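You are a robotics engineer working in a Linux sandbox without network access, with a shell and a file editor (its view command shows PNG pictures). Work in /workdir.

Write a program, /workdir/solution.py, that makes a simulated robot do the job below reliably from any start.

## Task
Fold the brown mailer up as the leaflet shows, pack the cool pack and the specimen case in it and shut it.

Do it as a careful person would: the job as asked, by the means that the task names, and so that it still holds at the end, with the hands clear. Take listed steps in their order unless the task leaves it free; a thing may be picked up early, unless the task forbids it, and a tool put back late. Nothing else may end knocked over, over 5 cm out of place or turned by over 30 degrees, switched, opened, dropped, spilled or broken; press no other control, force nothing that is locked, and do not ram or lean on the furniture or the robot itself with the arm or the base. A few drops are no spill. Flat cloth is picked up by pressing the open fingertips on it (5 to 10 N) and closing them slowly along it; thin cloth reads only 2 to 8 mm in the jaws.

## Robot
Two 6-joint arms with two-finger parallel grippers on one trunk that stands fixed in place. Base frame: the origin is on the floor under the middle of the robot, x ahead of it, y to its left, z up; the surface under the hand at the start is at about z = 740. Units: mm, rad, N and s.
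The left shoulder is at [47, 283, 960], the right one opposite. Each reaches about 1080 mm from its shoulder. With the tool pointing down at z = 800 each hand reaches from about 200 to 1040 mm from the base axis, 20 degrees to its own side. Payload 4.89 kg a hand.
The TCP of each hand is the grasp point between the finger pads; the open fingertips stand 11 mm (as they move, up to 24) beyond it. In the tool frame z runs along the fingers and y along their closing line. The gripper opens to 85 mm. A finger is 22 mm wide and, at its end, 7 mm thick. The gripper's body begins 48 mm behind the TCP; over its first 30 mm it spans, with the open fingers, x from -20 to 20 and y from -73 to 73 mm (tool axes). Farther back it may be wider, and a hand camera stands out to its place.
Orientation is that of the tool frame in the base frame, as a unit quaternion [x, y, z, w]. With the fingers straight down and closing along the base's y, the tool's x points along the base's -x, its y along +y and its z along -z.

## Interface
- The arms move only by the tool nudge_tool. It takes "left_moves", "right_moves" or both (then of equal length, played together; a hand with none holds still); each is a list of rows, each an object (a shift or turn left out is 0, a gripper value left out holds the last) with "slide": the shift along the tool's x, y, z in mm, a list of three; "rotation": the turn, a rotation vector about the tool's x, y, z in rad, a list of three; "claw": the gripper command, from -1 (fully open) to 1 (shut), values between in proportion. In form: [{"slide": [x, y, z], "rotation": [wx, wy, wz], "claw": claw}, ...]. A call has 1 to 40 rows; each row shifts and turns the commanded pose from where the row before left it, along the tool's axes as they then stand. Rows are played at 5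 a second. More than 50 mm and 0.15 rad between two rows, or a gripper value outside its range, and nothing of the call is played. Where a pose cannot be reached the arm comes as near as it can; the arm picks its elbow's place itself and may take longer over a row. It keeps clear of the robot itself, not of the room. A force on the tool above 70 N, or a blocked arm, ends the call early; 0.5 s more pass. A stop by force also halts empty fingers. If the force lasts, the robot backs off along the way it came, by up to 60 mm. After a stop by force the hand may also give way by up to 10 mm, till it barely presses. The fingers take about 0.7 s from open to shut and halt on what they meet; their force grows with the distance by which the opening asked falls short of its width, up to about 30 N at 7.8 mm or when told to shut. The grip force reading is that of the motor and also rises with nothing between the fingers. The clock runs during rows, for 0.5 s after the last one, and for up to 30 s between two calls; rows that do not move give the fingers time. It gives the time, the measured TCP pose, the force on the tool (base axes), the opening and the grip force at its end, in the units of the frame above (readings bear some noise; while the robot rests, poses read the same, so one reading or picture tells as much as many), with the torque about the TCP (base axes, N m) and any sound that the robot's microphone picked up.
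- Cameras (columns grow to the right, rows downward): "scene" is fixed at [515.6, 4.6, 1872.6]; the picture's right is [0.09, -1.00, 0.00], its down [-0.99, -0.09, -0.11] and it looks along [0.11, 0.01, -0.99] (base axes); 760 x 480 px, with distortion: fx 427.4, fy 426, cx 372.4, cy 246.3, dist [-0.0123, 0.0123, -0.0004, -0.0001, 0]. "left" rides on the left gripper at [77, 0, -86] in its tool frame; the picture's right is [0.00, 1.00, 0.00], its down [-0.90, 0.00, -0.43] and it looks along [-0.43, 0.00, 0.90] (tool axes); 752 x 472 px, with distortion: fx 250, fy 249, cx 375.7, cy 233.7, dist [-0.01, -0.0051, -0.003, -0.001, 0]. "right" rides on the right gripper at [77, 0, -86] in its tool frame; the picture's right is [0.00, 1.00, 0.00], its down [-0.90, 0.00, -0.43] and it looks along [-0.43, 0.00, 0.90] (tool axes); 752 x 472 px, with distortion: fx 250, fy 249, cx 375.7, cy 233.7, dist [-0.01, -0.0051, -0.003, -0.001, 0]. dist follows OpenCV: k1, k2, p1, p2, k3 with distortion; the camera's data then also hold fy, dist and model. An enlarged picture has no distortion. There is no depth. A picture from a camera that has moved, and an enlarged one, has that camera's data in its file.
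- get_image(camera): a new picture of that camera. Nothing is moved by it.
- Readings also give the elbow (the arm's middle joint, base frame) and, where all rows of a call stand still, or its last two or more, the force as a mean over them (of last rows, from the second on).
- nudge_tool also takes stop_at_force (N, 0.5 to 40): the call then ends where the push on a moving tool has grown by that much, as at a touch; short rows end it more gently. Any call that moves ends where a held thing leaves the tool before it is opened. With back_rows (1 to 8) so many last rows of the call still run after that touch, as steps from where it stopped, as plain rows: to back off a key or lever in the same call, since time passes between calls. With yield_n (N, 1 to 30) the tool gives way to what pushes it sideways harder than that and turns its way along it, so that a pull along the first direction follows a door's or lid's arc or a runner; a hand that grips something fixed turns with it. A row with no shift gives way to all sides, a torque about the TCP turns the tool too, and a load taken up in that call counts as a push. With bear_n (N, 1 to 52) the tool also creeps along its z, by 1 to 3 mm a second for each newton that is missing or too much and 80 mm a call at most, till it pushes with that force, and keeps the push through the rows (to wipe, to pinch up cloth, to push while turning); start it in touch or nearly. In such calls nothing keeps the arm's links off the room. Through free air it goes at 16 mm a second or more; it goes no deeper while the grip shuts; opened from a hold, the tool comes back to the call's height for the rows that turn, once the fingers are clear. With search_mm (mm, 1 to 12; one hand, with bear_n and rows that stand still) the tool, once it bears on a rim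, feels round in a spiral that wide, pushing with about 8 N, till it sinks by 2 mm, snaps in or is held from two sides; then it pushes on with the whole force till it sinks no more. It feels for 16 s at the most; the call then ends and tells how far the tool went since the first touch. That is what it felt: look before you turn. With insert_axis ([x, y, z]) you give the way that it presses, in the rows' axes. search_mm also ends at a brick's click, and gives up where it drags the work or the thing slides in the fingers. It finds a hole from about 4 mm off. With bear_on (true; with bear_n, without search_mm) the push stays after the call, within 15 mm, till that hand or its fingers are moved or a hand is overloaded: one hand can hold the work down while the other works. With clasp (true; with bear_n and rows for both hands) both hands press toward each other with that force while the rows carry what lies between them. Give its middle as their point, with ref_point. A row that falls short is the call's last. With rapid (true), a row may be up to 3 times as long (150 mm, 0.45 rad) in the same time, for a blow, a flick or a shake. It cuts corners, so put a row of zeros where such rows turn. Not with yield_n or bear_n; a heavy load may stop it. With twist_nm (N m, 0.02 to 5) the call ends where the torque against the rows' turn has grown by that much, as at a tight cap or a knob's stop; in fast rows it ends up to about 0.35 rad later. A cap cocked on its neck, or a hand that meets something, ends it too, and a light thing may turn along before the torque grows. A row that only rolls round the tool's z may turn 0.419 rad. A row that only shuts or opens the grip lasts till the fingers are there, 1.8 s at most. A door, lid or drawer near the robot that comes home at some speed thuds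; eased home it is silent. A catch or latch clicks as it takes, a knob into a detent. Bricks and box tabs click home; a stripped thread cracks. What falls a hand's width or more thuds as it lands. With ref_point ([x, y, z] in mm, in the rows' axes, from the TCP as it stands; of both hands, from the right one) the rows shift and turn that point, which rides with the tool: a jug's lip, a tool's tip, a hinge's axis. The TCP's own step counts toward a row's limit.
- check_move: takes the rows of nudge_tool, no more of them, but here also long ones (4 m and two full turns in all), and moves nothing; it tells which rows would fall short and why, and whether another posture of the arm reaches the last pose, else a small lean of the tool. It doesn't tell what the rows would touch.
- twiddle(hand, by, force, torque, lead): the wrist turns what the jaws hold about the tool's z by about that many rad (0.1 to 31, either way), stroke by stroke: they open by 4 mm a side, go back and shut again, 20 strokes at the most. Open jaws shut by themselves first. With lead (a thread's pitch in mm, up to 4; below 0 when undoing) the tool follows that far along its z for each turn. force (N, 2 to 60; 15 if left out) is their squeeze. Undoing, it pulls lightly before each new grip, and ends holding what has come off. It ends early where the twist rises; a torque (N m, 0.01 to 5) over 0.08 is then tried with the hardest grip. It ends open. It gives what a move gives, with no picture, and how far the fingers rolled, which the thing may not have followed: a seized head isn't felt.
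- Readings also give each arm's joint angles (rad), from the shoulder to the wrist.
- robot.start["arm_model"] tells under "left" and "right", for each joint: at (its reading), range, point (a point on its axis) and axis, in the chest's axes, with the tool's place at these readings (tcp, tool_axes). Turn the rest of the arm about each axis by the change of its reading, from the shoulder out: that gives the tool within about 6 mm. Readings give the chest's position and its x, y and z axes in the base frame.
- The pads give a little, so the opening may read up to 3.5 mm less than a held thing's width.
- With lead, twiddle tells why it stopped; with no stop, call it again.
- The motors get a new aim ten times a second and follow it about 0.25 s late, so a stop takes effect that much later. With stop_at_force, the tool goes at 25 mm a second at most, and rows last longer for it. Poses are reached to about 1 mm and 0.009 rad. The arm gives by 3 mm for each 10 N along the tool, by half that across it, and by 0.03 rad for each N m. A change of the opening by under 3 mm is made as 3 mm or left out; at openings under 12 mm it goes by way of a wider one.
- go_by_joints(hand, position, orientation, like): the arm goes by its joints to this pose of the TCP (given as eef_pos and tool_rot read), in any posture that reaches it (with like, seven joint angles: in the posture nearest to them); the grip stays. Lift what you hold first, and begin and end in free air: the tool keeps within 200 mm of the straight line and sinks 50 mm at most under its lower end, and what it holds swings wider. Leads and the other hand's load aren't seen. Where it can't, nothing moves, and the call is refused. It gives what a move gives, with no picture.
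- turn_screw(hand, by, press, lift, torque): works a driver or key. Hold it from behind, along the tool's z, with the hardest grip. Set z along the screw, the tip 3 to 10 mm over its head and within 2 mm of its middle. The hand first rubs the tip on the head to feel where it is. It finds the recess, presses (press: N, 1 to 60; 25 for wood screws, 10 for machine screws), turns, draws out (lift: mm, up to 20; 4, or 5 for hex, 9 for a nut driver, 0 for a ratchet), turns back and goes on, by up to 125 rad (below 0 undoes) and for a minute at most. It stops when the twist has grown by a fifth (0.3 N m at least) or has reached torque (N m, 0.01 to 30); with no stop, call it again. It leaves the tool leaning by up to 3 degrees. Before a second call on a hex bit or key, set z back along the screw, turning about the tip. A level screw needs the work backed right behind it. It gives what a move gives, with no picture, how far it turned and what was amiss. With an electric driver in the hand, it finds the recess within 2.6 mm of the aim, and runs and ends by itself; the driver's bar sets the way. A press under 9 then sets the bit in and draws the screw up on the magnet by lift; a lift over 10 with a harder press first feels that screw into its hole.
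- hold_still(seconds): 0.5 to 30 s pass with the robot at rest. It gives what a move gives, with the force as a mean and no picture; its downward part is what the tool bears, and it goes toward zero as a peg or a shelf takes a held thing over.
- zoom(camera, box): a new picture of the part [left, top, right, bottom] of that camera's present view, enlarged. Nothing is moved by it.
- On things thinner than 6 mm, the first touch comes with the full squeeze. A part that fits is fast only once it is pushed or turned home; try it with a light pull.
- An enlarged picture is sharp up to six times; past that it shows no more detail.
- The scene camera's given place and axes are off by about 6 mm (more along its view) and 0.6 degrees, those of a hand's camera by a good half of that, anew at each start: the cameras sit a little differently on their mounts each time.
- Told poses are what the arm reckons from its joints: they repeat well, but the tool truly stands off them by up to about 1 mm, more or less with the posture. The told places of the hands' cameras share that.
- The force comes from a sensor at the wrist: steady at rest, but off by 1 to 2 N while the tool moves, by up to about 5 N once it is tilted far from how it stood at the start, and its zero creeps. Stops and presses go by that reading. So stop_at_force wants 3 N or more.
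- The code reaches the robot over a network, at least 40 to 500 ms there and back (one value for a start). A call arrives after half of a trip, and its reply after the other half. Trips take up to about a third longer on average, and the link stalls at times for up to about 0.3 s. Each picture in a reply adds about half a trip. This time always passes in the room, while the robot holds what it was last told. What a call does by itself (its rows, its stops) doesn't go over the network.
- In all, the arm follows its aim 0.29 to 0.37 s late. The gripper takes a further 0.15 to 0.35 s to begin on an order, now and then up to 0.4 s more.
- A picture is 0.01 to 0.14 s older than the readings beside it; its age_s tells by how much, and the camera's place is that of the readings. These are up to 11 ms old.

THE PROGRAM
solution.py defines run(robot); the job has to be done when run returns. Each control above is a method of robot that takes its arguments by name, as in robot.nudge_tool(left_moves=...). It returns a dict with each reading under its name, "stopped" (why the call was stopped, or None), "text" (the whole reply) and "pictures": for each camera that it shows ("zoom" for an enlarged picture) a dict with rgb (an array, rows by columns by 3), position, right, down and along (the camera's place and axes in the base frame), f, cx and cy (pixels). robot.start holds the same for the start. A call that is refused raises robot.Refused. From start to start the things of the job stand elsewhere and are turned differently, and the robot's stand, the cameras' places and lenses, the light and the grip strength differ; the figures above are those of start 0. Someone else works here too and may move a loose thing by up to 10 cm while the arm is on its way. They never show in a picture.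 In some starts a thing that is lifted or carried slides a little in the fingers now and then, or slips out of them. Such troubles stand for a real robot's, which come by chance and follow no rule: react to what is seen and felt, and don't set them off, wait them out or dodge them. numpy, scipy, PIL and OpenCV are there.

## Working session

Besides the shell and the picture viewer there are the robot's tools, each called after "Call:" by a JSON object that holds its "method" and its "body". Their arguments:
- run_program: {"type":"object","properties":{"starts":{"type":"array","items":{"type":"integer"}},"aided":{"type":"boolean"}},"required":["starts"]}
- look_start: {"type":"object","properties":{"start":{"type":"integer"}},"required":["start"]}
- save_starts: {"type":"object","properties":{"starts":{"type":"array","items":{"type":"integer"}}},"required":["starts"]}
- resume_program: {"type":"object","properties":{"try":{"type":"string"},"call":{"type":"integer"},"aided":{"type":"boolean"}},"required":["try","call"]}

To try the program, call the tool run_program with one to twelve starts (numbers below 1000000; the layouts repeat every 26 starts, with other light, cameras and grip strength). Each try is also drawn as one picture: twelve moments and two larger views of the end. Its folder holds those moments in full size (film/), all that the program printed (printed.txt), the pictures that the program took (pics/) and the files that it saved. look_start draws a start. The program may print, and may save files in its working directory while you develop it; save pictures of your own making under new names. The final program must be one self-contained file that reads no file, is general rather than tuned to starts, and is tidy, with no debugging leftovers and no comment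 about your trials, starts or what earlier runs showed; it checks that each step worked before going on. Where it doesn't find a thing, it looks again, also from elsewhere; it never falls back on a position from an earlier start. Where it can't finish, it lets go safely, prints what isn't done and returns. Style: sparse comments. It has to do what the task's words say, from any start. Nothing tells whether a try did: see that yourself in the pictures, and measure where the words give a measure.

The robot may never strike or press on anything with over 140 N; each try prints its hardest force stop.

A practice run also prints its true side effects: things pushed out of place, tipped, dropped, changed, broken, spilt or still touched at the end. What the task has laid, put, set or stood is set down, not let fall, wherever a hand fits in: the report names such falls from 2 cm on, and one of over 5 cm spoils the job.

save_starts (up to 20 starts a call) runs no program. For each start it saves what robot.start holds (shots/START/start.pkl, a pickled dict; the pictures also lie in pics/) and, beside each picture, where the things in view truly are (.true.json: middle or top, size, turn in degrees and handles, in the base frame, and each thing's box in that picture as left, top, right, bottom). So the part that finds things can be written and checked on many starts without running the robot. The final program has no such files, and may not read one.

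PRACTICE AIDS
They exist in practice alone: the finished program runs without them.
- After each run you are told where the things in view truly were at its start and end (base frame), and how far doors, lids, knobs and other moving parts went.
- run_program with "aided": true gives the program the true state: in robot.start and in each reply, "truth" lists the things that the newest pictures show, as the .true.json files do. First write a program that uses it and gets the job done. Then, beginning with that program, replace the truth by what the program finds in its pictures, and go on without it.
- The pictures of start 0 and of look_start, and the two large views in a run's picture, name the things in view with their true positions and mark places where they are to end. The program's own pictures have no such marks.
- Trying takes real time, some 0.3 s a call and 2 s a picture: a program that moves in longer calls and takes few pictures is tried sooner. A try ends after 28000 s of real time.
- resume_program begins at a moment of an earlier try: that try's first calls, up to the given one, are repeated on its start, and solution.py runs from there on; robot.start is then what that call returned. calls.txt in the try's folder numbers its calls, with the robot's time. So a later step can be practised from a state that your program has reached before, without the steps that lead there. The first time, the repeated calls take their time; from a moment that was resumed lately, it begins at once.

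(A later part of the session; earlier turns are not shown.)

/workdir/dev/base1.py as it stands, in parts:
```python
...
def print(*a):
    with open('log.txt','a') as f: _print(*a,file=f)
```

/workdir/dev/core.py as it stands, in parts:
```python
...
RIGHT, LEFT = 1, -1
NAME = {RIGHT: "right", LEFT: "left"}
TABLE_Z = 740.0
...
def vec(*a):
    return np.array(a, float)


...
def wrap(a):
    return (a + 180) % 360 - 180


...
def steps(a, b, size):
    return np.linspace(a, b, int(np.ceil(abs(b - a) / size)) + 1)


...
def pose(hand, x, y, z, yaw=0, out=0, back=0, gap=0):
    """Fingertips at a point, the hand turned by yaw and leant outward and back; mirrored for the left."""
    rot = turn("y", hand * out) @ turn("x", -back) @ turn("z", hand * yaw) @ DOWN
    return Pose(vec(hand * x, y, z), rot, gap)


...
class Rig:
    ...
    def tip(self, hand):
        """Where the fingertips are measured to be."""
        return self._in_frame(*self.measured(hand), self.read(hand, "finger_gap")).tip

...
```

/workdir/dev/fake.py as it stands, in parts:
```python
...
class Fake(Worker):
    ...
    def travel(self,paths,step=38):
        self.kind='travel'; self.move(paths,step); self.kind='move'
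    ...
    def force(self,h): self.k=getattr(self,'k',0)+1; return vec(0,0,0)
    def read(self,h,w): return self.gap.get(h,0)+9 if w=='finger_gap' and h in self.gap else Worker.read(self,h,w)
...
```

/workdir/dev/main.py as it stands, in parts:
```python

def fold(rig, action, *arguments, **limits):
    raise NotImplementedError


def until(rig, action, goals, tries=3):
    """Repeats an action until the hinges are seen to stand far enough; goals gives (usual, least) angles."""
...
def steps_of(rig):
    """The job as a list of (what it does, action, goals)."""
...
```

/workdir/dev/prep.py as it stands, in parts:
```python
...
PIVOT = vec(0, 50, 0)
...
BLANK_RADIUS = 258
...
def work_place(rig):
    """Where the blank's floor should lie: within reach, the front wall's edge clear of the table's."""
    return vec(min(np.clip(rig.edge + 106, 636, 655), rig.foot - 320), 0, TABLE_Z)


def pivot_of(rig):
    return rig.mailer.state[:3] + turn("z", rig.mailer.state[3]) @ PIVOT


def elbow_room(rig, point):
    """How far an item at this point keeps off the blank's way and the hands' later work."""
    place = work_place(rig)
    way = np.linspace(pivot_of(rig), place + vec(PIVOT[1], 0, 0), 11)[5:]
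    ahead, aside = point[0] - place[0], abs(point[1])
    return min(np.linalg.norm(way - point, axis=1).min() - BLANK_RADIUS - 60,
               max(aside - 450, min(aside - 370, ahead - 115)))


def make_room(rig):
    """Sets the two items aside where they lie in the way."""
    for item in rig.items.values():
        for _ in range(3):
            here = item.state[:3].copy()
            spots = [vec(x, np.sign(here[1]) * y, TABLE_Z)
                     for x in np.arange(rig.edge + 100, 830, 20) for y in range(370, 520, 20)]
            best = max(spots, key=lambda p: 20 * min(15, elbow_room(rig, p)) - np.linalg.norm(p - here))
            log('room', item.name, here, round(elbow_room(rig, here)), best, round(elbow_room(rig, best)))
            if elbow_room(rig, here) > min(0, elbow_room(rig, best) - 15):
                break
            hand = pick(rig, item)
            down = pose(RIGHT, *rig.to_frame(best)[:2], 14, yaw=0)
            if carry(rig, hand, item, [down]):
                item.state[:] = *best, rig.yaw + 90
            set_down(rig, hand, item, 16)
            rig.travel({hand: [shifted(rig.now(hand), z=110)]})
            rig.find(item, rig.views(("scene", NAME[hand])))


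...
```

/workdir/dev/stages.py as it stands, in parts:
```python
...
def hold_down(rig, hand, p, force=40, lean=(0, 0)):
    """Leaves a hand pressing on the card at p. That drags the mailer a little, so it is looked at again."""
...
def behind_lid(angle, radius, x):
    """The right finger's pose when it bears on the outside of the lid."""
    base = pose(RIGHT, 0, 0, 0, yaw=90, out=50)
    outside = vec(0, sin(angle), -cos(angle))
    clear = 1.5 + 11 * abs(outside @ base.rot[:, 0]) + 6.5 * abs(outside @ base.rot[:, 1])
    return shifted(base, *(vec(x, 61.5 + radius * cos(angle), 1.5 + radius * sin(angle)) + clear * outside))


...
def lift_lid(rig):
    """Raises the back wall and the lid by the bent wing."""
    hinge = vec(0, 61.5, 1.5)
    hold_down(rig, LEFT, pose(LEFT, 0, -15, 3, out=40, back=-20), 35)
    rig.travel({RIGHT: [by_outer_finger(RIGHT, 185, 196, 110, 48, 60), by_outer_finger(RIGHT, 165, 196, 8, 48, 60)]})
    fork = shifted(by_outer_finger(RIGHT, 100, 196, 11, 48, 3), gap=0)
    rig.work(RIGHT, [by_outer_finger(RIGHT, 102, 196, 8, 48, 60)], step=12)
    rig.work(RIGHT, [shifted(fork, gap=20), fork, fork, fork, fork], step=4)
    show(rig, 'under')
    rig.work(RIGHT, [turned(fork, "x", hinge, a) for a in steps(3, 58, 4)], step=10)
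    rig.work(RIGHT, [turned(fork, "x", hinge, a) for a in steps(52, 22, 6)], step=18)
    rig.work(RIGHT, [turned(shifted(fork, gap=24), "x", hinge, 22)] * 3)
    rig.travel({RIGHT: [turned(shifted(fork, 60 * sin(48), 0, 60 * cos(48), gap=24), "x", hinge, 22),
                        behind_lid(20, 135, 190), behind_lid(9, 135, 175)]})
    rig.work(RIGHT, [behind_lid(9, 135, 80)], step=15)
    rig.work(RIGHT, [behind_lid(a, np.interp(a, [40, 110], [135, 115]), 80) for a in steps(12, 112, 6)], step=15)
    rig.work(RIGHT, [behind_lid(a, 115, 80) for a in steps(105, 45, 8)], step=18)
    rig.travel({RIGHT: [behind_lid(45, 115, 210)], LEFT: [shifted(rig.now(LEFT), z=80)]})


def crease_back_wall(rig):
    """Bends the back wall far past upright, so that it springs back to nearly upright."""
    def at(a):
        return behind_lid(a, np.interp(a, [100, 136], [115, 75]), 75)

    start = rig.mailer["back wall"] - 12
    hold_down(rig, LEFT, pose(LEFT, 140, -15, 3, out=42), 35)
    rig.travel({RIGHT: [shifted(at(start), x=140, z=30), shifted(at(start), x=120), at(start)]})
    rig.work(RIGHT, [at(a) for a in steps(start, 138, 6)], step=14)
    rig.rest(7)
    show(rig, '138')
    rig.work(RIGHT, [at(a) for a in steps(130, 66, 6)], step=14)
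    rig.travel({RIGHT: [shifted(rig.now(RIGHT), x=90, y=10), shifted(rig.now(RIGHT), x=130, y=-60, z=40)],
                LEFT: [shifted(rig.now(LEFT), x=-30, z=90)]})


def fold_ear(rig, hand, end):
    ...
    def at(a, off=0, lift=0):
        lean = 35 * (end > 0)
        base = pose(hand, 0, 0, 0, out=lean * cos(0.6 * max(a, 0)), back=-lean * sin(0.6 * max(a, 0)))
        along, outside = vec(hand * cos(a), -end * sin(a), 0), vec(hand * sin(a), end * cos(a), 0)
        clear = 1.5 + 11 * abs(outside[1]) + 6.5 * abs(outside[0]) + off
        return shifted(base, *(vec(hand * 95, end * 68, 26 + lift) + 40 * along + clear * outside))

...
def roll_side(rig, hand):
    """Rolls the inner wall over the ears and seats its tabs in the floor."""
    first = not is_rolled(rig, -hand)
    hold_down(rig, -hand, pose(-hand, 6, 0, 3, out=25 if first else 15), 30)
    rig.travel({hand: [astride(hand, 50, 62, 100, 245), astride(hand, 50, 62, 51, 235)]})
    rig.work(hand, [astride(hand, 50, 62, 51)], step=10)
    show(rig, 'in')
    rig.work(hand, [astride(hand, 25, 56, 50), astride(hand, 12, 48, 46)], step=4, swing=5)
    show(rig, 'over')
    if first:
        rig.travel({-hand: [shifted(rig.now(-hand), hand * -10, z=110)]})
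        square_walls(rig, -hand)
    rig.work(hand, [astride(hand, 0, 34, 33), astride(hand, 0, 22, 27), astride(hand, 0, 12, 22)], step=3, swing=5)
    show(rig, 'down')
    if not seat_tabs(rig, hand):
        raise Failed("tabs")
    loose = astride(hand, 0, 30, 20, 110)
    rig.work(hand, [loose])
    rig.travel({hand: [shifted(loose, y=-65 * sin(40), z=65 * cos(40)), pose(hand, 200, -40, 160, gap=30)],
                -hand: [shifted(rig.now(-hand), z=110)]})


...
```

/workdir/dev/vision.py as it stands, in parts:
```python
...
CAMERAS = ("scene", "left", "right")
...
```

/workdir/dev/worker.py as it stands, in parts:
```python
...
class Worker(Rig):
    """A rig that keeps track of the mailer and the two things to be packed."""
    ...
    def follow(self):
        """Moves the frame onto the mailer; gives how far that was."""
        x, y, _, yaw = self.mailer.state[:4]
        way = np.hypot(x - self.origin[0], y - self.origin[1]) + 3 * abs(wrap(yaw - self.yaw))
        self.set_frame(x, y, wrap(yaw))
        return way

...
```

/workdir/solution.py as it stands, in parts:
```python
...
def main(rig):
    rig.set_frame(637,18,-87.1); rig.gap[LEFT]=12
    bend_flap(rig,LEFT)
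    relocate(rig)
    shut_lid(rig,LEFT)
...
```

```bash
cd /workdir/dev; python3 - <<'E'
s=open('stages.py').read()
s=s.replace('''    hold_down(rig, -hand, pose(-hand, 6, 0, 3, out=25 if first else 15), 30)
''','''    hold_down(rig, -hand, pose(-hand, 6, 0, 3, out=25) if first else pose(-hand, 40, -18, 3, yaw=90, out=10), 30)
''')
s=s.replace('start = rig.mailer["back wall"] - 12','start = rig.mailer["back wall"] - 22')
s=s.replace('''for a in steps(105, 45, 8)], step=18)
    rig.travel({RIGHT: [behind_lid(45, 115, 210)]''','''for a in steps(105, 38, 8)], step=18)
    rig.travel({RIGHT: [behind_lid(38, 115, 210)]''')
s=s.replace("lean = 35 * (end > 0)","lean = np.interp(a, [0, 60], [43, 35]) * (end > 0)")
s=s.replace("steps(130, 66, 6)], step=14)","steps(130, 60, 6)], step=14)")
open('stages.py','w').write(s)
s=open('prep.py').read()
s=s.replace('''    place = work_place(rig)
    way = np.linspace(pivot_of(rig), place + vec(PIVOT[1], 0, 0), 11)[5:]
    ahead, aside = point[0] - place[0], abs(point[1])
    return min(np.linalg.norm(way - point, axis=1).min() - BLANK_RADIUS - 60,
               max(aside - 450, min(aside - 370, ahead - 115)))
''','''    way = np.linspace(pivot_of(rig), work_place(rig) + vec(PIVOT[1], 0, 0), 11)[5:]
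    return min(np.linalg.norm(way - point, axis=1).min() - BLANK_RADIUS - 60, abs(point[1]) - 380)
''').replace("range(370, 520, 20)","range(400, 520, 20)")
open('prep.py','w').write(s)
s=open('main.py').read()
s=s.replace('''def fold(rig, action, *arguments, **limits):
    raise NotImplementedError


''','')
open('main.py','w').write(s)
E
python3 fake.py 2>&1 | sed 's/array//g; s/np.float64//g' | cut -c1-330 | grep -v "hold_down 10 {([-0-9]*, '[a-z]*'): (3, 'pad" | head -34
cat > dbg.py <<'E'
np.set_printoptions(precision=1, suppress=True, linewidth=200)
import time
T0=time.time()
def log(*a):
    with open('log.txt','a') as f: print(*a,file=f)
class Counter:
    def __init__(s,r): s._r=r; s.n=0; s.start=r.start; s.Refused=r.Refused; s.T={}; s.t=0
    def __getattr__(s,k):
        f=getattr(s._r,k)
        def g(**kw):
            s.n+=1; r=f(**kw); s.t=r.get('time_s',s.t)
            for t in r.get('truth') or []: s.T[t['name'].replace('brown mailer ','').replace('lid wing','wing').replace('tuck ','')]=t
            ex=[l[:150] for l in r['text'].split('\n') if not l.startswith(('left_','right_','chest','time_s','left joints','right joints'))]
            ex=[l for l in ex if l and 'as much as was asked' not in l and k not in('get_image','zoom')]
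            if ex: log('   #',s.n,k,ex)
            return r
        return g
def short(k): return ''.join(w[0] for w in k.split()) if ' ' in k else k
def show(rig,tag=''):
    log(f'[{rig.robot.n}]',tag,'t',rig.last['time_s'],' | '.join(f"{NAME[h][0]} {rig.tip(h)} F{rig.force(h)} g{rig.read(h,'finger_gap')}" for h in (LEFT,RIGHT)))
def true_pose(T):
    m=T.get('brown mailer')
    a,b=T.get('left outer wall'),T.get('right outer wall')
    if a and b:
        d=np.array(b['pivot'])-np.array(a['pivot']); yaw=np.degrees(np.arctan2(d[1],d[0]))
        c=(np.array(b['pivot'])+np.array(a['pivot']))[:2]/2
        if m: c=(2*c+m['centre'][:2])/3; yaw+=wrap(m['yaw']-yaw)/2
        return np.r_[c,yaw]
    return np.r_[m['centre'][:2],m['yaw']] if m else None
def debug(Worker):
    track,views,spot=Worker.track,Worker.views,Worker.spot
    def v(s,cameras=CAMERAS):
        s.robot.T={}; return views(s,cameras)
    def t(s,vs,swung=()):
        ok=track(s,vs,swung); T=s.robot.T; p=true_pose(T); m=s.mailer
        e='' if p is None else np.r_[m.state[:2]-p[:2],wrap(m.state[3]-p[2])]
        log(f'[{s.robot.n}] t{s.robot.t:.0f} seen' if ok else 'LOST',m.state[[0,1,3]],'err',e,' '.join(f"{short(k)}={m[k]:.0f}"+(f"/{T[k]['now']:.0f}" if k in T else '') for k in m.slot if abs(m[k])>4 or (k in T and abs(T[k]['now'])>4)))
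        return ok
    def sp(s,item,vs,z=TABLE_Z):
        ok=spot(s,item,vs,z); T=s.robot.T.get(item.name)
        log(f'[{s.robot.n}]',item.name,ok,item.state,'err',np.r_[item.state[:3]-T['centre']+(0,0,9),(item.state[3]-T['yaw']+90)%180-90,T['tilt']] if T else '')
        return ok
    Worker.views,Worker.track,Worker.spot=v,t,sp
def dump(rig,i):
    r=lambda a:np.round(a,3).tolist()
    with open('states.txt','a') as f: print(i,dict(n=rig.robot.n,i=i,mailer=r(rig.mailer.state),items={h:r(t.state) for h,t in rig.items.items()},mounts=r(rig.mounts),doubt=rig.mount_doubt,edge=float(rig.edge or 0),foot=float(rig.foot or 0),gap={h:float(g) for h,g in rig.gap.items()}),file=f)
def restore(rig,S):
    rig.robot.n=S['n']; rig.mailer.state=np.array(S['mailer']); rig.mounts=np.array(S['mounts']); rig.mount_doubt=S['doubt']; rig.edge=S['edge']; rig.foot=S['foot']; rig.gap=S['gap']
    for h,t in rig.items.items(): t.state=np.array(S['items'][h])
    rig.follow()
E
cat > head.py <<'E'
def run(robot):
    debug(Worker)
    rig=Worker(Counter(robot))
    if RESUME: restore(rig,RESUME)
    try:
        for i,(what,action,goals) in list(enumerate(steps_of(rig)))[RESUME['i'] if RESUME else 0:STOP]:
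            log('==',i,what,'call',rig.robot.n,'t',rig.robot.t,'real',round(time.time()-T0))
            if i: dump(rig,i)
            if goals is None: action()
            else: until(rig,action,goals)
        dump(rig,i+1)
    except Failed as e:
        log('FAILED',e); show(rig); print('FAILED',e)
    log('real',round(time.time()-T0),'t',rig.robot.t)
E
cat > go.sh <<'E'
#!/bin/bash
# go.sh STOP [RUN STEP]
cd /workdir/dev
{ cat core.py vision.py worker.py dbg.py prep.py stages.py main.py head.py; echo "STOP=$1"
if [ -n "$2" ]; then echo "RESUME=$(grep "^$3 " ../runs/$2*/states.txt | tail -1 | cut -d' ' -f2-)"; else echo "RESUME=None"; fi; } > ../solution.py
tail -1 ../solution.py | cut -c1-40; python3 -m py_compile ../solution.py
E
chmod +x go.sh; ./go.sh 1
```

```text
bend a wing 1
lift the lid 61
fold the back wall 98
   travel crease_back_wall 133 {(1, 'rlw'): (-2, 'knuckle+', 16, ([ 75., 160.,  63.]))}
crease the right inner wall 127
crease the left inner wall 188
fold the front wall 249
   move push_over 66 {'hands': (10, 'body', 16, ([-20.,  15.,  10.]), ([ 30., -39.,  36.]))}
   move push_over 69 {'hands': (11, 'body', 0, ([-20.,  15.,  10.]), ([ 30., -45.,  42.]))}
fold the right ears in 316
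   travel fold_ear 159 {(1, 'rlw'): (5, 'pad+', 2, ([125.,  35., 101.]))}
fold the left ears in 355
   travel fold_ear 152 {(-1, 'llw'): (4, 'knuckle-', 8, ([-135.,   99.,   26.]))}
raise the right wall 394
   travel hold_down 10 {(-1, 'lbe'): (5, 'knuckle+', 9, ([-6.,  8.,  8.]))}
raise the left wall 418
   travel hold_down 10 {(1, 'rbe'): (5, 'knuckle-', 9, ([6., 8., 8.]))}
roll the right wall in 442
   travel hold_down 10 {(-1, 'lfe'): (0, 'knuckle+', 9, ([-6.,  0.,  9.])), (-1, 'lbe'): (2, 'knuckle+', 9, ([-6.,  0.,  9.]))}
   move roll_side 233 {'hands': (14, 'knuckle-', 7, ([-6.,  0.,  9.]), ([77., 15., 50.]))}
   travel square_walls 195 {(-1, 'lfe'): (4, 'pad+', 14, ([-97.,   0.,  68.])), (-1, 'lbe'): (4, 'pad-', 14, ([-97.,   0.,  68.]))}
roll the left wall in 477
   travel hold_down 10 {(1, 'fw'): (4, 'link+1', 14, ([ 40., -18.,   8.]))}
pack the cool pack 506
pack the specimen case 538
fold the right wing 566
   travel fold_wing 321 {(1, 'rlw'): (1, 'pad+', 0, ([132.,  55., 125.]))}
fold the left wing 603
   travel fold_wing 321 {(-1, 'llw'): (5, 'pad+', 0, ([-132.,   55.,  125.]))}
bend the tuck flap 643
shut the lid 671
   travel rise 21 {(-1, 'flap'): (5, 'knuckle+', 1, ([ 20., -42., 133.]))}
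697.5999999999999 99
-150 19.0 41.0
RESUME=None
```

Call:
{"method": "run_program", "body": {"starts": [1,7,8,17], "aided": true}}

```text
start 1: the program ran to its end; ended at 71 s after 48 calls; force stops 0; side effects: none; picture: runs/039_start1/film.png
truly, at the start (base frame, mm): brown mailer middle [755.0, -152.0, 741.0], turned -82.0 degrees; cool pack middle [678.0, 265.0, 749.0], turned -48.0 degrees; brown mailer inside top [759.0, -151.0, 743.0], turned -82.0 degrees; specimen case middle [848.0, -451.0, 749.0], turned 129.0 degrees; brown mailer left front ear middle [647.0, -44.0, 741.0], turned to -0.0 degrees (shut 90.0, open 0.0); brown mailer left inner wall middle [727.0, 42.0, 741.0], turned to 0.0 degrees (shut 90.0, open 0.0); brown mailer left wall top middle [731.0, 10.0, 741.0], turned to 0.0 degrees (shut 90.0, open 0.0); brown mailer right front ear middle [683.0, -286.0, 741.0], turned to -0.0 degrees (shut 90.0, open 0.0); brown mailer left outer wall middle [736.0, -24.0, 741.0], turned to 0.0 degrees (shut 90.0, open 0.0); brown mailer right inner wall middle [783.0, -346.0, 741.0], turned to 0.0 degrees (shut 90.0, open 0.0); brown mailer right wall top middle [779.0, -313.0, 741.0], turned to 0.0 degrees (shut 90.0, open 0.0); brown mailer right outer wall middle [774.0, -279.0, 741.0], turned to 0.0 degrees (shut 90.0, open 0.0); brown mailer front wall middle [664.0, -165.0, 741.0], turned to 0.0 degrees (shut 90.0, open 0.0); brown mailer left back ear middle [827.0, -17.0, 741.0], turned to 0.0 degrees (shut 90.0, open 0.0)
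truly, at the end (base frame, mm): brown mailer middle [659.0, -4.0, 742.0], turned -91.0 degrees; cool pack middle [675.0, 399.0, 749.0], turned 0.0 degrees; brown mailer inside top [663.0, -4.0, 743.0], turned -91.0 degrees; specimen case middle [848.0, -451.0, 749.0], turned 129.0 degrees; brown mailer left back ear middle [752.0, 117.0, 742.0], turned to 0.0 degrees (shut 90.0, open 0.0); brown mailer right back ear middle [748.0, -128.0, 742.0], turned to 0.0 degrees (shut 90.0, open 0.0); brown mailer left wall top middle [662.0, 159.0, 742.0], turned to 0.0 degrees (shut 90.0, open 0.0); brown mailer right wall top middle [656.0, -167.0, 742.0], turned to 0.0 degrees (shut 90.0, open 0.0); brown mailer left inner wall middle [662.0, 192.0, 742.0], turned to 0.0 degrees (shut 90.0, open 0.0); brown mailer right inner wall middle [656.0, -200.0, 742.0], turned to 0.0 degrees (shut 90.0, open 0.0); brown mailer left outer wall middle [661.0, 125.0, 742.0], turned to -0.0 degrees (shut 90.0, open 0.0); brown mailer right outer wall middle [657.0, -133.0, 742.0], turned to -0.0 degrees (shut 90.0, open 0.0); brown mailer left lid wing middle [844.0, 103.0, 742.0], turned to 0.0 degrees (shut 90.0, open 0.0); brown mailer right lid wing middle [841.0, -117.0, 742.0], turned to 0.0 degrees (shut 90.0, open 0.0); brown mailer back wall middle [751.0, -5.0, 742.0], turned to -0.0 degrees (shut 90.0, open 0.0); brown mailer left front ear middle [570.0, 120.0, 741.0], turned to 0.0 degrees (shut 90.0, open 0.0)
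truly, parts that move: brown mailer left front ear turns from 90 (shut) to 0 (open) degrees: -0 at the start, -0 to -0 on the way, 0 at the end; brown mailer left inner wall turns from 90 (shut) to 0 (open) degrees: 0 at the start, 0 to 0 on the way, 0 at the end; brown mailer left wall top turns from 90 (shut) to 0 (open) degrees: 0 at the start, 0 to 0 on the way, 0 at the end; brown mailer right front ear turns from 90 (shut) to 0 (open) degrees: -0 at the start, -0 to -0 on the way, 0 at the end; brown mailer left outer wall turns from 90 (shut) to 0 (open) degrees: 0 at the start, 0 to 0 on the way, -0 at the end; brown mailer right inner wall turns from 90 (shut) to 0 (open) degrees: 0 at the start, 0 to 0 on the way, 0 at the end; brown mailer right wall top turns from 90 (shut) to 0 (open) degrees: 0 at the start, 0 to 0 on the way, 0 at the end; brown mailer right outer wall turns from 90 (shut) to 0 (open) degrees: 0 at the start, 0 to 0 on the way, -0 at the end

start 7: the program ran to its end; ended at 132 s after 81 calls; force stops 0; side effects: none; picture: runs/039_start7/film.png
truly, at the start (base frame, mm): brown mailer middle [698.0, -195.0, 741.0], turned 115.0 degrees; cool pack middle [745.0, 175.0, 749.0], turned -68.0 degrees; brown mailer inside top [695.0, -196.0, 743.0], turned 115.0 degrees; specimen case middle [626.0, -496.0, 749.0], turned 85.0 degrees; brown mailer right inner wall middle [616.0, -17.0, 741.0], turned to 0.0 degrees (shut 90.0, open 0.0); brown mailer right wall top middle [630.0, -47.0, 741.0], turned to 0.0 degrees (shut 90.0, open 0.0); brown mailer left lid wing middle [578.0, -371.0, 741.0], turned to 0.0 degrees (shut 90.0, open 0.0); brown mailer right front ear middle [729.0, -45.0, 741.0], turned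 to -0.0 degrees (shut 90.0, open 0.0); brown mailer right outer wall middle [644.0, -78.0, 741.0], turned to 0.0 degrees (shut 90.0, open 0.0); brown mailer left back ear middle [667.0, -344.0, 741.0], turned to 0.0 degrees (shut 90.0, open 0.0); brown mailer lid middle [533.0, -271.0, 741.0], turned to -0.0 degrees (shut 90.0, open 0.0); brown mailer tuck flap middle [454.0, -308.0, 741.0], turned to -0.0 degrees (shut 90.0, open 0.0); brown mailer right back ear middle [564.0, -122.0, 741.0], turned to 0.0 degrees (shut 90.0, open 0.0); brown mailer back wall middle [615.0, -233.0, 741.0], turned to -0.0 degrees (shut 90.0, open 0.0); brown mailer left outer wall middle [752.0, -312.0, 741.0], turned to 0.0 degrees (shut 90.0, open 0.0); brown mailer left wall top middle [767.0, -342.0, 741.0], turned to 0.0 degrees (shut 90.0, open 0.0)
truly, at the end (base frame, mm): brown mailer middle [638.0, 3.0, 742.0], turned -91.0 degrees; cool pack middle [738.0, 400.0, 749.0], turned 0.0 degrees; brown mailer inside top [642.0, 2.0, 743.0], turned -91.0 degrees; specimen case middle [626.0, -496.0, 749.0], turned 85.0 degrees; brown mailer right back ear middle [726.0, -122.0, 742.0], turned to 0.0 degrees (shut 90.0, open 0.0); brown mailer left back ear middle [731.0, 123.0, 742.0], turned to 0.0 degrees (shut 90.0, open 0.0); brown mailer right wall top middle [634.0, -160.0, 742.0], turned to -0.0 degrees (shut 90.0, open 0.0); brown mailer left wall top middle [642.0, 165.0, 742.0], turned to -0.0 degrees (shut 90.0, open 0.0); brown mailer right inner wall middle [633.0, -194.0, 742.0], turned to 0.0 degrees (shut 90.0, open 0.0); brown mailer left inner wall middle [642.0, 199.0, 742.0], turned to 0.0 degrees (shut 90.0, open 0.0); brown mailer right outer wall middle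 [635.0, -126.0, 742.0], turned to 0.0 degrees (shut 90.0, open 0.0); brown mailer left outer wall middle [641.0, 132.0, 742.0], turned to 0.0 degrees (shut 90.0, open 0.0); brown mailer left lid wing middle [824.0, 108.0, 742.0], turned to 0.0 degrees (shut 90.0, open 0.0); brown mailer right lid wing middle [819.0, -111.0, 742.0], turned to 0.0 degrees (shut 90.0, open 0.0); brown mailer right front ear middle [544.0, -118.0, 742.0], turned to 0.0 degrees (shut 90.0, open 0.0); brown mailer left front ear middle [550.0, 127.0, 742.0], turned to 0.0 degrees (shut 90.0, open 0.0)
truly, parts that move: brown mailer right inner wall turns from 90 (shut) to 0 (open) degrees: 0 at the start, 0 to 0 on the way, 0 at the end; brown mailer right wall top turns from 90 (shut) to 0 (open) degrees: 0 at the start, 0 to 0 on the way, -0 at the end; brown mailer left lid wing turns from 90 (shut) to 0 (open) degrees: 0 at the start, 0 to 0.1 on the way, 0 at the end; brown mailer right front ear turns from 90 (shut) to 0 (open) degrees: -0 at the start, -0 to -0 on the way, 0 at the end; brown mailer right outer wall turns from 90 (shut) to 0 (open) degrees: 0 at the start, 0 to 0 on the way, 0 at the end; brown mailer left back ear turns from 90 (shut) to 0 (open) degrees: 0 at the start, 0 to 0 on the way, 0 at the end; brown mailer lid turns from 90 (shut) to 0 (open) degrees: -0 at the start, -0 to -0 on the way, 0 at the end; brown mailer tuck flap turns from 90 (shut) to 0 (open) degrees: -0 at the start, -0 to 0.1 on the way, 0 at the end

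start 8: the program ran to its end; ended at 65 s after 47 calls; force stops 0; side effects: none; picture: runs/039_start8/film.png
truly, at the start (base frame, mm): brown mailer middle [787.0, 37.0, 741.0], turned 16.0 degrees; cool pack middle [789.0, 413.0, 749.0], turned 41.0 degrees; brown mailer inside top [786.0, 41.0, 743.0], turned 16.0 degrees; specimen case middle [823.0, -297.0, 749.0], turned 20.0 degrees; brown mailer tuck flap middle [714.0, 296.0, 741.0], turned to -0.0 degrees (shut 90.0, open 0.0); brown mailer lid middle [738.0, 213.0, 741.0], turned to -0.0 degrees (shut 90.0, open 0.0); brown mailer left lid wing middle [632.0, 184.0, 741.0], turned to 0.0 degrees (shut 90.0, open 0.0); brown mailer right lid wing middle [843.0, 244.0, 741.0], turned to 0.0 degrees (shut 90.0, open 0.0); brown mailer left front ear middle [694.0, -83.0, 741.0], turned to -0.0 degrees (shut 90.0, open 0.0); brown mailer back wall middle [762.0, 126.0, 741.0], turned to -0.0 degrees (shut 90.0, open 0.0); brown mailer left inner wall middle [598.0, -16.0, 741.0], turned to 0.0 degrees (shut 90.0, open 0.0); brown mailer left wall top middle [630.0, -7.0, 741.0], turned to 0.0 degrees (shut 90.0, open 0.0); brown mailer left outer wall middle [663.0, 2.0, 741.0], turned to 0.0 degrees (shut 90.0, open 0.0); brown mailer left back ear middle [645.0, 92.0, 741.0], turned to 0.0 degrees (shut 90.0, open 0.0); brown mailer right back ear middle [880.0, 158.0, 741.0], turned to 0.0 degrees (shut 90.0, open 0.0); brown mailer front wall middle [812.0, -51.0, 741.0], turned to 0.0 degrees (shut 90.0, open 0.0)
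truly, at the end (base frame, mm): brown mailer middle [657.0, -2.0, 742.0], turned -88.0 degrees; cool pack middle [789.0, 413.0, 749.0], turned 41.0 degrees; brown mailer inside top [661.0, -2.0, 743.0], turned -88.0 degrees; specimen case middle [814.0, -400.0, 749.0], turned 0.0 degrees; brown mailer right back ear middle [751.0, -121.0, 742.0], turned to 0.0 degrees (shut 90.0, open 0.0); brown mailer left back ear middle [744.0, 123.0, 742.0], turned to 0.0 degrees (shut 90.0, open 0.0); brown mailer left wall top middle [652.0, 161.0, 742.0], turned to 0.0 degrees (shut 90.0, open 0.0); brown mailer right wall top middle [662.0, -164.0, 742.0], turned to 0.0 degrees (shut 90.0, open 0.0); brown mailer left inner wall middle [651.0, 194.0, 742.0], turned to -0.0 degrees (shut 90.0, open 0.0); brown mailer right inner wall middle [663.0, -198.0, 742.0], turned to 0.0 degrees (shut 90.0, open 0.0); brown mailer left outer wall middle [653.0, 127.0, 742.0], turned to -0.0 degrees (shut 90.0, open 0.0); brown mailer right outer wall middle [661.0, -131.0, 742.0], turned to 0.0 degrees (shut 90.0, open 0.0); brown mailer right lid wing middle [844.0, -106.0, 742.0], turned to 0.0 degrees (shut 90.0, open 0.0); brown mailer left lid wing middle [837.0, 113.0, 742.0], turned to 0.0 degrees (shut 90.0, open 0.0); brown mailer left front ear middle [563.0, 118.0, 741.0], turned to 0.0 degrees (shut 90.0, open 0.0); brown mailer right front ear middle [570.0, -127.0, 741.0], turned to 0.0 degrees (shut 90.0, open 0.0)
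truly, parts that move: brown mailer tuck flap turns from 90 (shut) to 0 (open) degrees: -0 at the start, -0 to -0 on the way, 0 at the end; brown mailer lid turns from 90 (shut) to 0 (open) degrees: -0 at the start, -0 to -0 on the way, 0 at the end; brown mailer left lid wing turns from 90 (shut) to 0 (open) degrees: 0 at the start, 0 to 0 on the way, 0 at the end; brown mailer right lid wing turns from 90 (shut) to 0 (open) degrees: 0 at the start, 0 to 0 on the way, 0 at the end; brown mailer left front ear turns from 90 (shut) to 0 (open) degrees: -0 at the start, -0 to -0 on the way, 0 at the end; brown mailer back wall turns from 90 (shut) to 0 (open) degrees: -0 at the start, -0 to -0 on the way, -0 at the end; brown mailer left inner wall turns from 90 (shut) to 0 (open) degrees: 0 at the start, 0 to 0 on the way, -0 at the end; brown mailer left wall top turns from 90 (shut) to 0 (open) degrees: 0 at the start, 0 to 0 on the way, 0 at the end

start 17: the program ran to its end; ended at 48 s after 35 calls; force stops 0; side effects: none; picture: runs/039_start17/film.png
truly, at the start (base frame, mm): brown mailer middle [702.0, 129.0, 741.0], turned -113.0 degrees; cool pack middle [615.0, 495.0, 749.0], turned -76.0 degrees; brown mailer inside top [706.0, 128.0, 743.0], turned -113.0 degrees; specimen case middle [691.0, -221.0, 749.0], turned 58.0 degrees; brown mailer right inner wall middle [627.0, -52.0, 741.0], turned to 0.0 degrees (shut 90.0, open 0.0); brown mailer right wall top middle [640.0, -21.0, 741.0], turned to 0.0 degrees (shut 90.0, open 0.0); brown mailer right front ear middle [572.0, 52.0, 741.0], turned to -0.0 degrees (shut 90.0, open 0.0); brown mailer right outer wall middle [653.0, 10.0, 741.0], turned to 0.0 degrees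 (shut 90.0, open 0.0); brown mailer right back ear middle [739.0, -18.0, 741.0], turned to 0.0 degrees (shut 90.0, open 0.0); brown mailer left front ear middle [666.0, 277.0, 741.0], turned to -0.0 degrees (shut 90.0, open 0.0); brown mailer left inner wall middle [778.0, 310.0, 741.0], turned to 0.0 degrees (shut 90.0, open 0.0); brown mailer front wall middle [618.0, 165.0, 741.0], turned to 0.0 degrees (shut 90.0, open 0.0); brown mailer left wall top middle [765.0, 280.0, 741.0], turned to 0.0 degrees (shut 90.0, open 0.0); brown mailer left outer wall middle [752.0, 249.0, 741.0], turned to 0.0 degrees (shut 90.0, open 0.0); brown mailer right lid wing middle [830.0, -42.0, 741.0], turned to 0.0 degrees (shut 90.0, open 0.0); brown mailer back wall middle [787.0, 94.0, 741.0], turned to -0.0 degrees (shut 90.0, open 0.0)
truly, at the end (base frame, mm): brown mailer middle [640.0, 7.0, 742.0], turned -89.0 degrees; brown mailer inside top [644.0, 7.0, 743.0], turned -89.0 degrees; specimen case middle [701.0, -400.0, 749.0], turned 0.0 degrees; brown mailer left back ear middle [730.0, 130.0, 742.0], turned to 0.0 degrees (shut 90.0, open 0.0); brown mailer right back ear middle [732.0, -115.0, 742.0], turned to 0.0 degrees (shut 90.0, open 0.0); brown mailer left wall top middle [639.0, 170.0, 742.0], turned to 0.0 degrees (shut 90.0, open 0.0); brown mailer right wall top middle [642.0, -156.0, 742.0], turned to 0.0 degrees (shut 90.0, open 0.0); brown mailer right inner wall middle [642.0, -189.0, 742.0], turned to 0.0 degrees (shut 90.0, open 0.0); brown mailer left inner wall middle [638.0, 203.0, 742.0], turned to 0.0 degrees (shut 90.0, open 0.0); brown mailer left outer wall middle [639.0, 136.0, 742.0], turned to 0.0 degrees (shut 90.0, open 0.0); brown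 mailer right outer wall middle [641.0, -122.0, 742.0], turned to -0.0 degrees (shut 90.0, open 0.0); brown mailer left lid wing middle [823.0, 118.0, 742.0], turned to 0.0 degrees (shut 90.0, open 0.0); brown mailer right lid wing middle [825.0, -101.0, 742.0], turned to 0.0 degrees (shut 90.0, open 0.0); brown mailer left front ear middle [548.0, 128.0, 742.0], turned to 0.0 degrees (shut 90.0, open 0.0); brown mailer right front ear middle [551.0, -116.0, 742.0], turned to 0.0 degrees (shut 90.0, open 0.0); brown mailer back wall middle [732.0, 8.0, 742.0], turned to -0.0 degrees (shut 90.0, open 0.0)
truly, parts that move: brown mailer right inner wall turns from 90 (shut) to 0 (open) degrees: 0 at the start, 0 to 0 on the way, 0 at the end; brown mailer right wall top turns from 90 (shut) to 0 (open) degrees: 0 at the start, 0 to 0 on the way, 0 at the end; brown mailer right front ear turns from 90 (shut) to 0 (open) degrees: -0 at the start, -0 to -0 on the way, 0 at the end; brown mailer right outer wall turns from 90 (shut) to 0 (open) degrees: 0 at the start, 0 to 0 on the way, -0 at the end; brown mailer right back ear turns from 90 (shut) to 0 (open) degrees: 0 at the start, 0 to 0 on the way, 0 at the end; brown mailer left front ear turns from 90 (shut) to 0 (open) degrees: -0 at the start, -0 to -0 on the way, 0 at the end; brown mailer left inner wall turns from 90 (shut) to 0 (open) degrees: 0 at the start, 0 to 0 on the way, 0 at the end; brown mailer front wall turns from 90 (shut) to 0 (open) degrees: 0 at the start, 0 to 0 on the way, 0 at the end
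```

```bash
cd /workdir; for s in 1 7 8 17; do echo "--- $s"; grep -v "^      " runs/039_start$s/log.txt | cut -c1-170 | sed 's/array//g; s/np.float64//g' | grep -v "^\[[0-9]*\] \(cool\|spec\)" ; done; grep -h "^\[[0-9]*\] \(cool\|spec\)" runs/039_start7/log.txt; grep -h "^      " runs/039_start17/log.txt | tr -s ' \n' ' '; ls -l --time-style=full-iso runs/039*/log.txt
```

```text
--- 1
== 0 lay the blank out call 0 t 0 real 0
[4] t2 seen [ 756.8 -153.1  -81.7] err [ 1.8 -1.4  0.2] 
edge 578.0 foot 1097.0
room cool pack [682.3 263.7 740. ] -116 [678. 400. 740.] 20
[10] gripped t 17.3 l [-261.4   30.1    4.6] F[ 0.5  0.1 -0.9] g51.9 | r [210.2 -50.  210.4] F[-0.4  0.6 -0.3] g0.0
[13] down t 23.4 l [-399.5   28.6    1.3] F[0.7 0.5 0.6] g51.9 | r [210.2 -50.1 210.5] F[-0.6  0.5  0. ] g0.0
room cool pack [678.  398.3 740. ] 18 [678. 400. 740.] 20
room specimen case [ 851.2 -452.9  740. ] 73 [ 818. -460.  740.] 74
stroke 1 Stroke(start=([ 806.3, -145.9,  740. ]), end=([705.,   0., 740.]), yaw=(-81.74200321318652), angle=(-8.257996786813464)) {-1: 
[21] t34 seen [ 755.6 -153.6  -81.6] err [ 0.6 -1.9  0.3] 
[23] pressed t 38.7 l [-20.1 160.    0.5] F[-1.7  1.5  4.1] g0.0 | r [325.8  55.1   0.2] F[ 0.3 -0.8  3.3] g0.0
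[24] dragged t 44.5 l [-166.5   85.8    2. ] F[0.7 0.2 1.1] g0.0 | r [166.  -75.1   3.2] F[-0.1  0.5  0.1] g0.0
[30] t49 seen [662.   -7.5 -90.5] err [ 1.7 -2.2 -0.3] 
room cool pack [678.8 397.4 740. ] 17 [678. 400. 740.] 20
room specimen case [ 851.  -453.6  740. ] 74 [ 818. -460.  740.] 80
stroke 69 Stroke(start=([712. ,  -7.9, 740. ]), end=([705.,   0., 740.]), yaw=(-90.48089764920464), angle=(0.4808976492046213)) {-1: ([
[33] t52 seen [661.5  -8.2 -90.3] err [ 1.2 -2.8 -0.2] 
[35] pressed t 57.5 l [-155.6  -62.3    0.3] F[-0.7  0.   1.2] g0.0 | r [170.5  85.4   0.2] F[1.1 1.2 2.7] g0.0
[36] dragged t 59.0 l [-167.7  -76.1    3.5] F[1.2 0.2 0.1] g0.0 | r [166.8  84.5   2.9] F[-0.8  0.   0.1] g0.0
[41] t62 seen [660.8  -5.7 -91. ] err [ 1.8 -2.1  0.1] 
room cool pack [679.3 397.8 740. ] 18 [678. 400. 740.] 20
room specimen case [ 850.8 -453.7  740. ] 74 [ 818. -460.  740.] 80
[45] t65 seen [660.9  -5.8 -91. ] err [ 1.9 -2.2  0.1] 
[48] t70 seen [659.6  -3.7 -91. ] err [0.6 0.  0. ] 
real 153 t 70.3
--- 7
== 0 lay the blank out call 0 t 0 real 0
[4] t3 seen [ 697.7 -194.7 -245.2] err [-0.3  0.   0. ] 
edge 478.0 foot 968.0
room cool pack [745.7 173.6 740. ] -206 [738. 400. 740.] 20
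[14] gripped t 24.7 l [-174.6   95.6    5.2] F[-0.1 -0.7  0. ] g52.0 | r [210.  -49.  209.7] F[ 0.4 -0.9 -0.2] g0.0
[17] down t 31.6 l [-400.2   88.3    3.2] F[ 0.4 -0.3  0.3] g52.0 | r [210.  -49.  209.6] F[ 0.2 -1.3 -0.2] g0.0
room cool pack [738.1 401.4 740. ] 21 [738. 400. 740.] 20
room specimen case [ 626.7 -497.4  740. ] 74 [ 618. -500.  740.] 77
stroke 86 Stroke(start=([ 652.3, -215.7,  740. ]), end=([686.,   0., 740.]), yaw=(-245.1551553221061), angle=(69.81981989494774)) {-1: 
[25] t40 seen [ 698.7 -194.  -245.1] err [ 0.7  1.  -0.1] 
[28] pressed t 46.6 l [12.2 48.9 -0. ] F[-2.1  0.4  2.5] g0.0 | r [ 390.3 -137.6    0.1] F[ 1.9 -1.4  3.9] g0.0
[29] dragged t 53.4 l [-110.9 -145.2    1.8] F[-0.4  0.1 -0.4] g0.0 | r [189.2 157.    3. ] F[-1.1 -1.6  2.7] g0.0
[35] t58 seen [ 790.7  -43.5 -218.4] err [-0.3  0.5 -0.2] 
room cool pack [735.9 399.7 740. ] 20 [738. 400. 740.] 20
room specimen case [ 626.9 -496.1  740. ] 116 [ 618. -500.  740.] 120
stroke 83 Stroke(start=([759.6, -82.6, 740. ]), end=([686.,   0., 740.]), yaw=(-218.41626730992675), angle=(45.32338846232709)) {-1: ([
[43] t70 seen [ 790.3  -43.9 -218.5] err [-0.7  0.1 -0.5] 
[45] pressed t 75.5 l [-119.4   56.3   -0.1] F[-0.3  0.  -0.5] g0.0 | r [301.4  66.   -0. ] F[ 1.7 -0.2  2.9] g0.0
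[46] dragged t 80.5 l [-105.2 -151.     3. ] F[0.4 0.5 0.7] g0.0 | r [184.4 164.2   1.9] F[-0.7 -0.6  0. ] g0.0
[53] t87 seen [ 717.7   65.2 -183.8] err [-1.3  0.2  0.2] 
room cool pack [734.5 399.  740. ] 19 [738. 400. 740.] 20
room specimen case [ 625.5 -497.1  740. ] 117 [ 618. -500.  740.] 120
stroke 1 Stroke(start=([714.4,  15.3, 740. ]), end=([686.,   0., 740.]), yaw=(-183.78852347778226), angle=(93.78852347778229)) {-1: ([-
[61] t97 seen [ 718.8   65.4 -183.8] err [-0.2  0.4  0.2] 
[64] pressed t 104.0 l [-125.   239.    -0.2] F[-1.9  1.1  1.8] g0.0 | r [172.3 -49.3   0.1] F[ 1.4 -1.6  2.8] g0.0
[65] dragged t 112.9 l [-166.   -93.5    2. ] F[-0.4  0.5 -0.3] g0.0 | r [100.  238.6   2.2] F[-0.4 -0.4  0. ] g0.0
[70] t117 seen [636.5   1.9 -91.3] err [-1.2 -0.7 -0.1] 
room cool pack [734.1 397.2 740. ] 17 [738. 400. 740.] 20
room specimen case [ 625.4 -497.1  740. ] 117 [ 618. -500.  740.] 120
[78] t125 seen [637.    2.1 -91.3] err [-0.7 -0.6 -0.1] 
[81] t130 seen [638.1   2.1 -91.3] err [ 0.5 -0.5 -0.1] 
real 316 t 130.4
--- 8
== 0 lay the blank out call 0 t 0 real 0
[4] t2 seen [788.   36.9  15.6] err [ 1.  -0.1 -0.4] 
edge 576.0 foot 1055.0
room cool pack [792.5 416.4 740. ] 36 [796. 420. 740.] 40
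room specimen case [ 825.  -298.8  740. ] -81 [ 816. -400.  740.] 20
[10] gripped t 15.6 l [-210.3  -50.2  210.6] F[-0.5  0.8  0.6] g0.0 | r [297.1 176.    5.4] F[-0.2 -0.6 -1.6] g43.9
[13] down t 20.9 l [-210.3  -50.3  210.6] F[-0.6  0.8  0.8] g0.0 | r [400.1 166.4   2.5] F[-0.6 -0.5 -0.2] g43.9
room specimen case [ 816.2 -400.5  740. ] 20 [ 816. -400.  740.] 20
stroke 84 Stroke(start=([774.6,  85. , 740. ]), end=([705.,   0., 740.]), yaw=(15.638412419812916), angle=(-22.63680266138848)) {-1: ([
[20] t27 seen [788.2  36.9  15.8] err [ 1.2 -0.1 -0.2] 
[22] pressed t 31.4 l [-302.2  168.6   -0. ] F[-1.9  1.   2.4] g0.0 | r [78.7 -4.3  0.1] F[ 0.4 -0.6 -1.2] g0.0
[23] dragged t 35.1 l [-186.3  183.7    2.8] F[ 0.1 -0.3 -0.1] g0.0 | r [ 105.6 -131.5    3.2] F[-1.   0.1 -1. ] g0.0
[28] t39 seen [712.1 -51.7  -4.5] err [ 0.1 -0.7 -0.5] 
room cool pack [791.7 415.4 740. ] 35 [796. 420. 740.] 40
room specimen case [ 815.2 -401.9  740. ] 22 [ 816. -400.  740.] 20
stroke 1 Stroke(start=([716.1,  -1.8, 740. ]), end=([705.,   0., 740.]), yaw=(-4.5121355815262305), angle=(-85.48786441847378)) {-1: ([
[32] t43 seen [713.3 -50.7  -4.4] err [ 1.3  0.3 -0.4] 
[34] pressed t 47.2 l [-200.   -20.2    0.1] F[-0.4 -0.2 -0.5] g0.0 | r [136.4 224.1  -0.2] F[-0.4  0.1 -0.6] g0.0
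[35] dragged t 55.2 l [-100.7  257.     2.9] F[ 0.1 -0.5 -0.7] g0.0 | r [165.6 -73.8   3. ] F[ 0.1 -0.3 -1.2] g0.0
[40] t59 seen [657.6  -1.7 -88.2] err [ 0.6 -0.  -0.1] 
room cool pack [792.3 415.1 740. ] 35 [796. 420. 740.] 40
room specimen case [ 815.9 -400.8  740. ] 21 [ 816. -400.  740.] 20
[44] t61 seen [657.9  -1.9 -88.2] err [ 0.9 -0.2 -0.1] 
[47] t65 seen [656.9  -1.5 -88.2] err [-0.1  0.2 -0.1] 
real 141 t 64.9
--- 17
== 0 lay the blank out call 0 t 0 real 0
[4] t3 seen [ 702.7  127.4 -112.9] err [ 0.7 -1.9  0. ] 
edge 478.0 foot 1001.0
room cool pack [617. 496. 740.] 116 [618. 500. 740.] 120
room specimen case [ 691.5 -222.3  740. ] -158 [ 698. -400.  740.] 20
[10] gripped t 16.5 l [-210.3  -49.9  209.6] F[-0.3 -0.5 -0.1] g0.0 | r [224.6  38.8   5.3] F[-0.7  0.4 -1.2] g44.0
[13] down t 22.5 l [-210.3  -49.9  209.6] F[-0.1 -0.4 -0.6] g0.0 | r [399.8  47.8   3.2] F[-0.2  0.6 -0.2] g44.0
room specimen case [ 701.7 -401.5  740. ] 21 [ 698. -400.  740.] 20
stroke 0 Stroke(start=([748.8, 108. , 740. ]), end=([686.,   0., 740.]), yaw=(-112.86758163135913), angle=(22.867581631359144)) {-1: ([
[20] t29 seen [ 702.   127.6 -112.9] err [-0.  -1.8 -0. ] 
[22] pressed t 33.6 l [-310.8   46.5    0.2] F[-2.3 -1.2  2.6] g0.0 | r [54.6 59.   0.1] F[ 0.1 -0.4 -1.1] g0.0
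[23] dragged t 37.8 l [-167.   -93.2    2.4] F[ 0.3 -0.1  0.1] g0.0 | r [165.6  65.8   3.5] F[-0.8  0.2 -0.6] g0.0
[28] t41 seen [639.1   3.7 -89.6] err [-0.9 -3.3 -0.4] 
room cool pack [616.  495.9 740. ] 116 [618. 500. 740.] 120
room specimen case [ 700.5 -403.8  740. ] 24 [ 698. -400.  740.] 20
[32] t43 seen [639.1   3.9 -89.6] err [-0.9 -3.1 -0.4] 
[35] t48 seen [639.6   6.5 -89.6] err [-0.4 -0.5 -0.4] 
real 102 t 47.6
[4] cool pack True [745.7 173.6 740.  110.9] err [ 0.7 -1.4  0.  -1.1  0. ]
[4] specimen case False [700.   0. 740. -90.] err [ 74. 496.   0.   5.   0.]
[8] specimen case True [ 626.7 -497.4  740.    85.5] err [ 0.7 -1.4  0.   0.5  0. ]
[11] cool pack True [745.5 174.7 740.  110.9] err [ 0.5 -0.3  0.  -1.1  0. ]
[21] cool pack True [738.1 401.4 740.    1. ] err [0.1 1.4 0.  1.  0. ]
[35] cool pack True [735.9 399.7 740.    0.3] err [-2.1 -0.3  0.   0.3  0. ]
[35] specimen case False [ 626.7 -497.4  740.    85.5] err [ 0.7 -1.4  0.   0.5  0. ]
[40] specimen case True [ 626.9 -496.1  740.    85.3] err [ 0.9 -0.1  0.   0.3  0. ]
[53] cool pack True [734.5 399.  740.    0.2] err [-3.5 -1.   0.   0.2  0. ]
[53] specimen case False [ 626.9 -496.1  740.    85.3] err [ 0.9 -0.1  0.   0.3  0. ]
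[57] specimen case True [ 625.5 -497.1  740.    85.5] err [-0.5 -1.1  0.   0.5  0. ]
[70] cool pack True [734.1 397.2 740.    0.3] err [-3.9 -2.8  0.   0.3  0. ]
[70] specimen case False [ 625.5 -497.1  740.    85.5] err [-0.5 -1.1  0.   0.5  0. ]
[74] specimen case True [ 625.4 -497.1  740.    85.7] err [-0.6 -1.1  0.   0.7  0. ]
 fit 0.08 216 fit 0.76 2232 spot cool pack 0.0 0 -0.12 spot cool pack 0.39 300 0.83 spot specimen case 0.0 0 -0.1 spot specimen case 0.54 384 0.94 spot specimen case 0.81 324 0.91 spot specimen case 1.0 228 0.97 fit 0.94 1596 fit 0.77 2358 spot cool pack 0.41 318 0.85 spot specimen case 0.73 384 1.14 fit 0.76 2340 fit 0.84 4194 -rw-r--r-- 1 agent agent 3189 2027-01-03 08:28:49.093699311 +0000 runs/039_start1/log.txt
-rw-r--r-- 1 agent agent 2270 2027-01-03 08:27:59.638335361 +0000 runs/039_start17/log.txt
-rw-r--r-- 1 agent agent 4845 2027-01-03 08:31:31.421409020 +0000 runs/039_start7/log.txt
-rw-r--r-- 1 agent agent 3228 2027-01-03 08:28:37.278473924 +0000 runs/039_start8/log.txt
```

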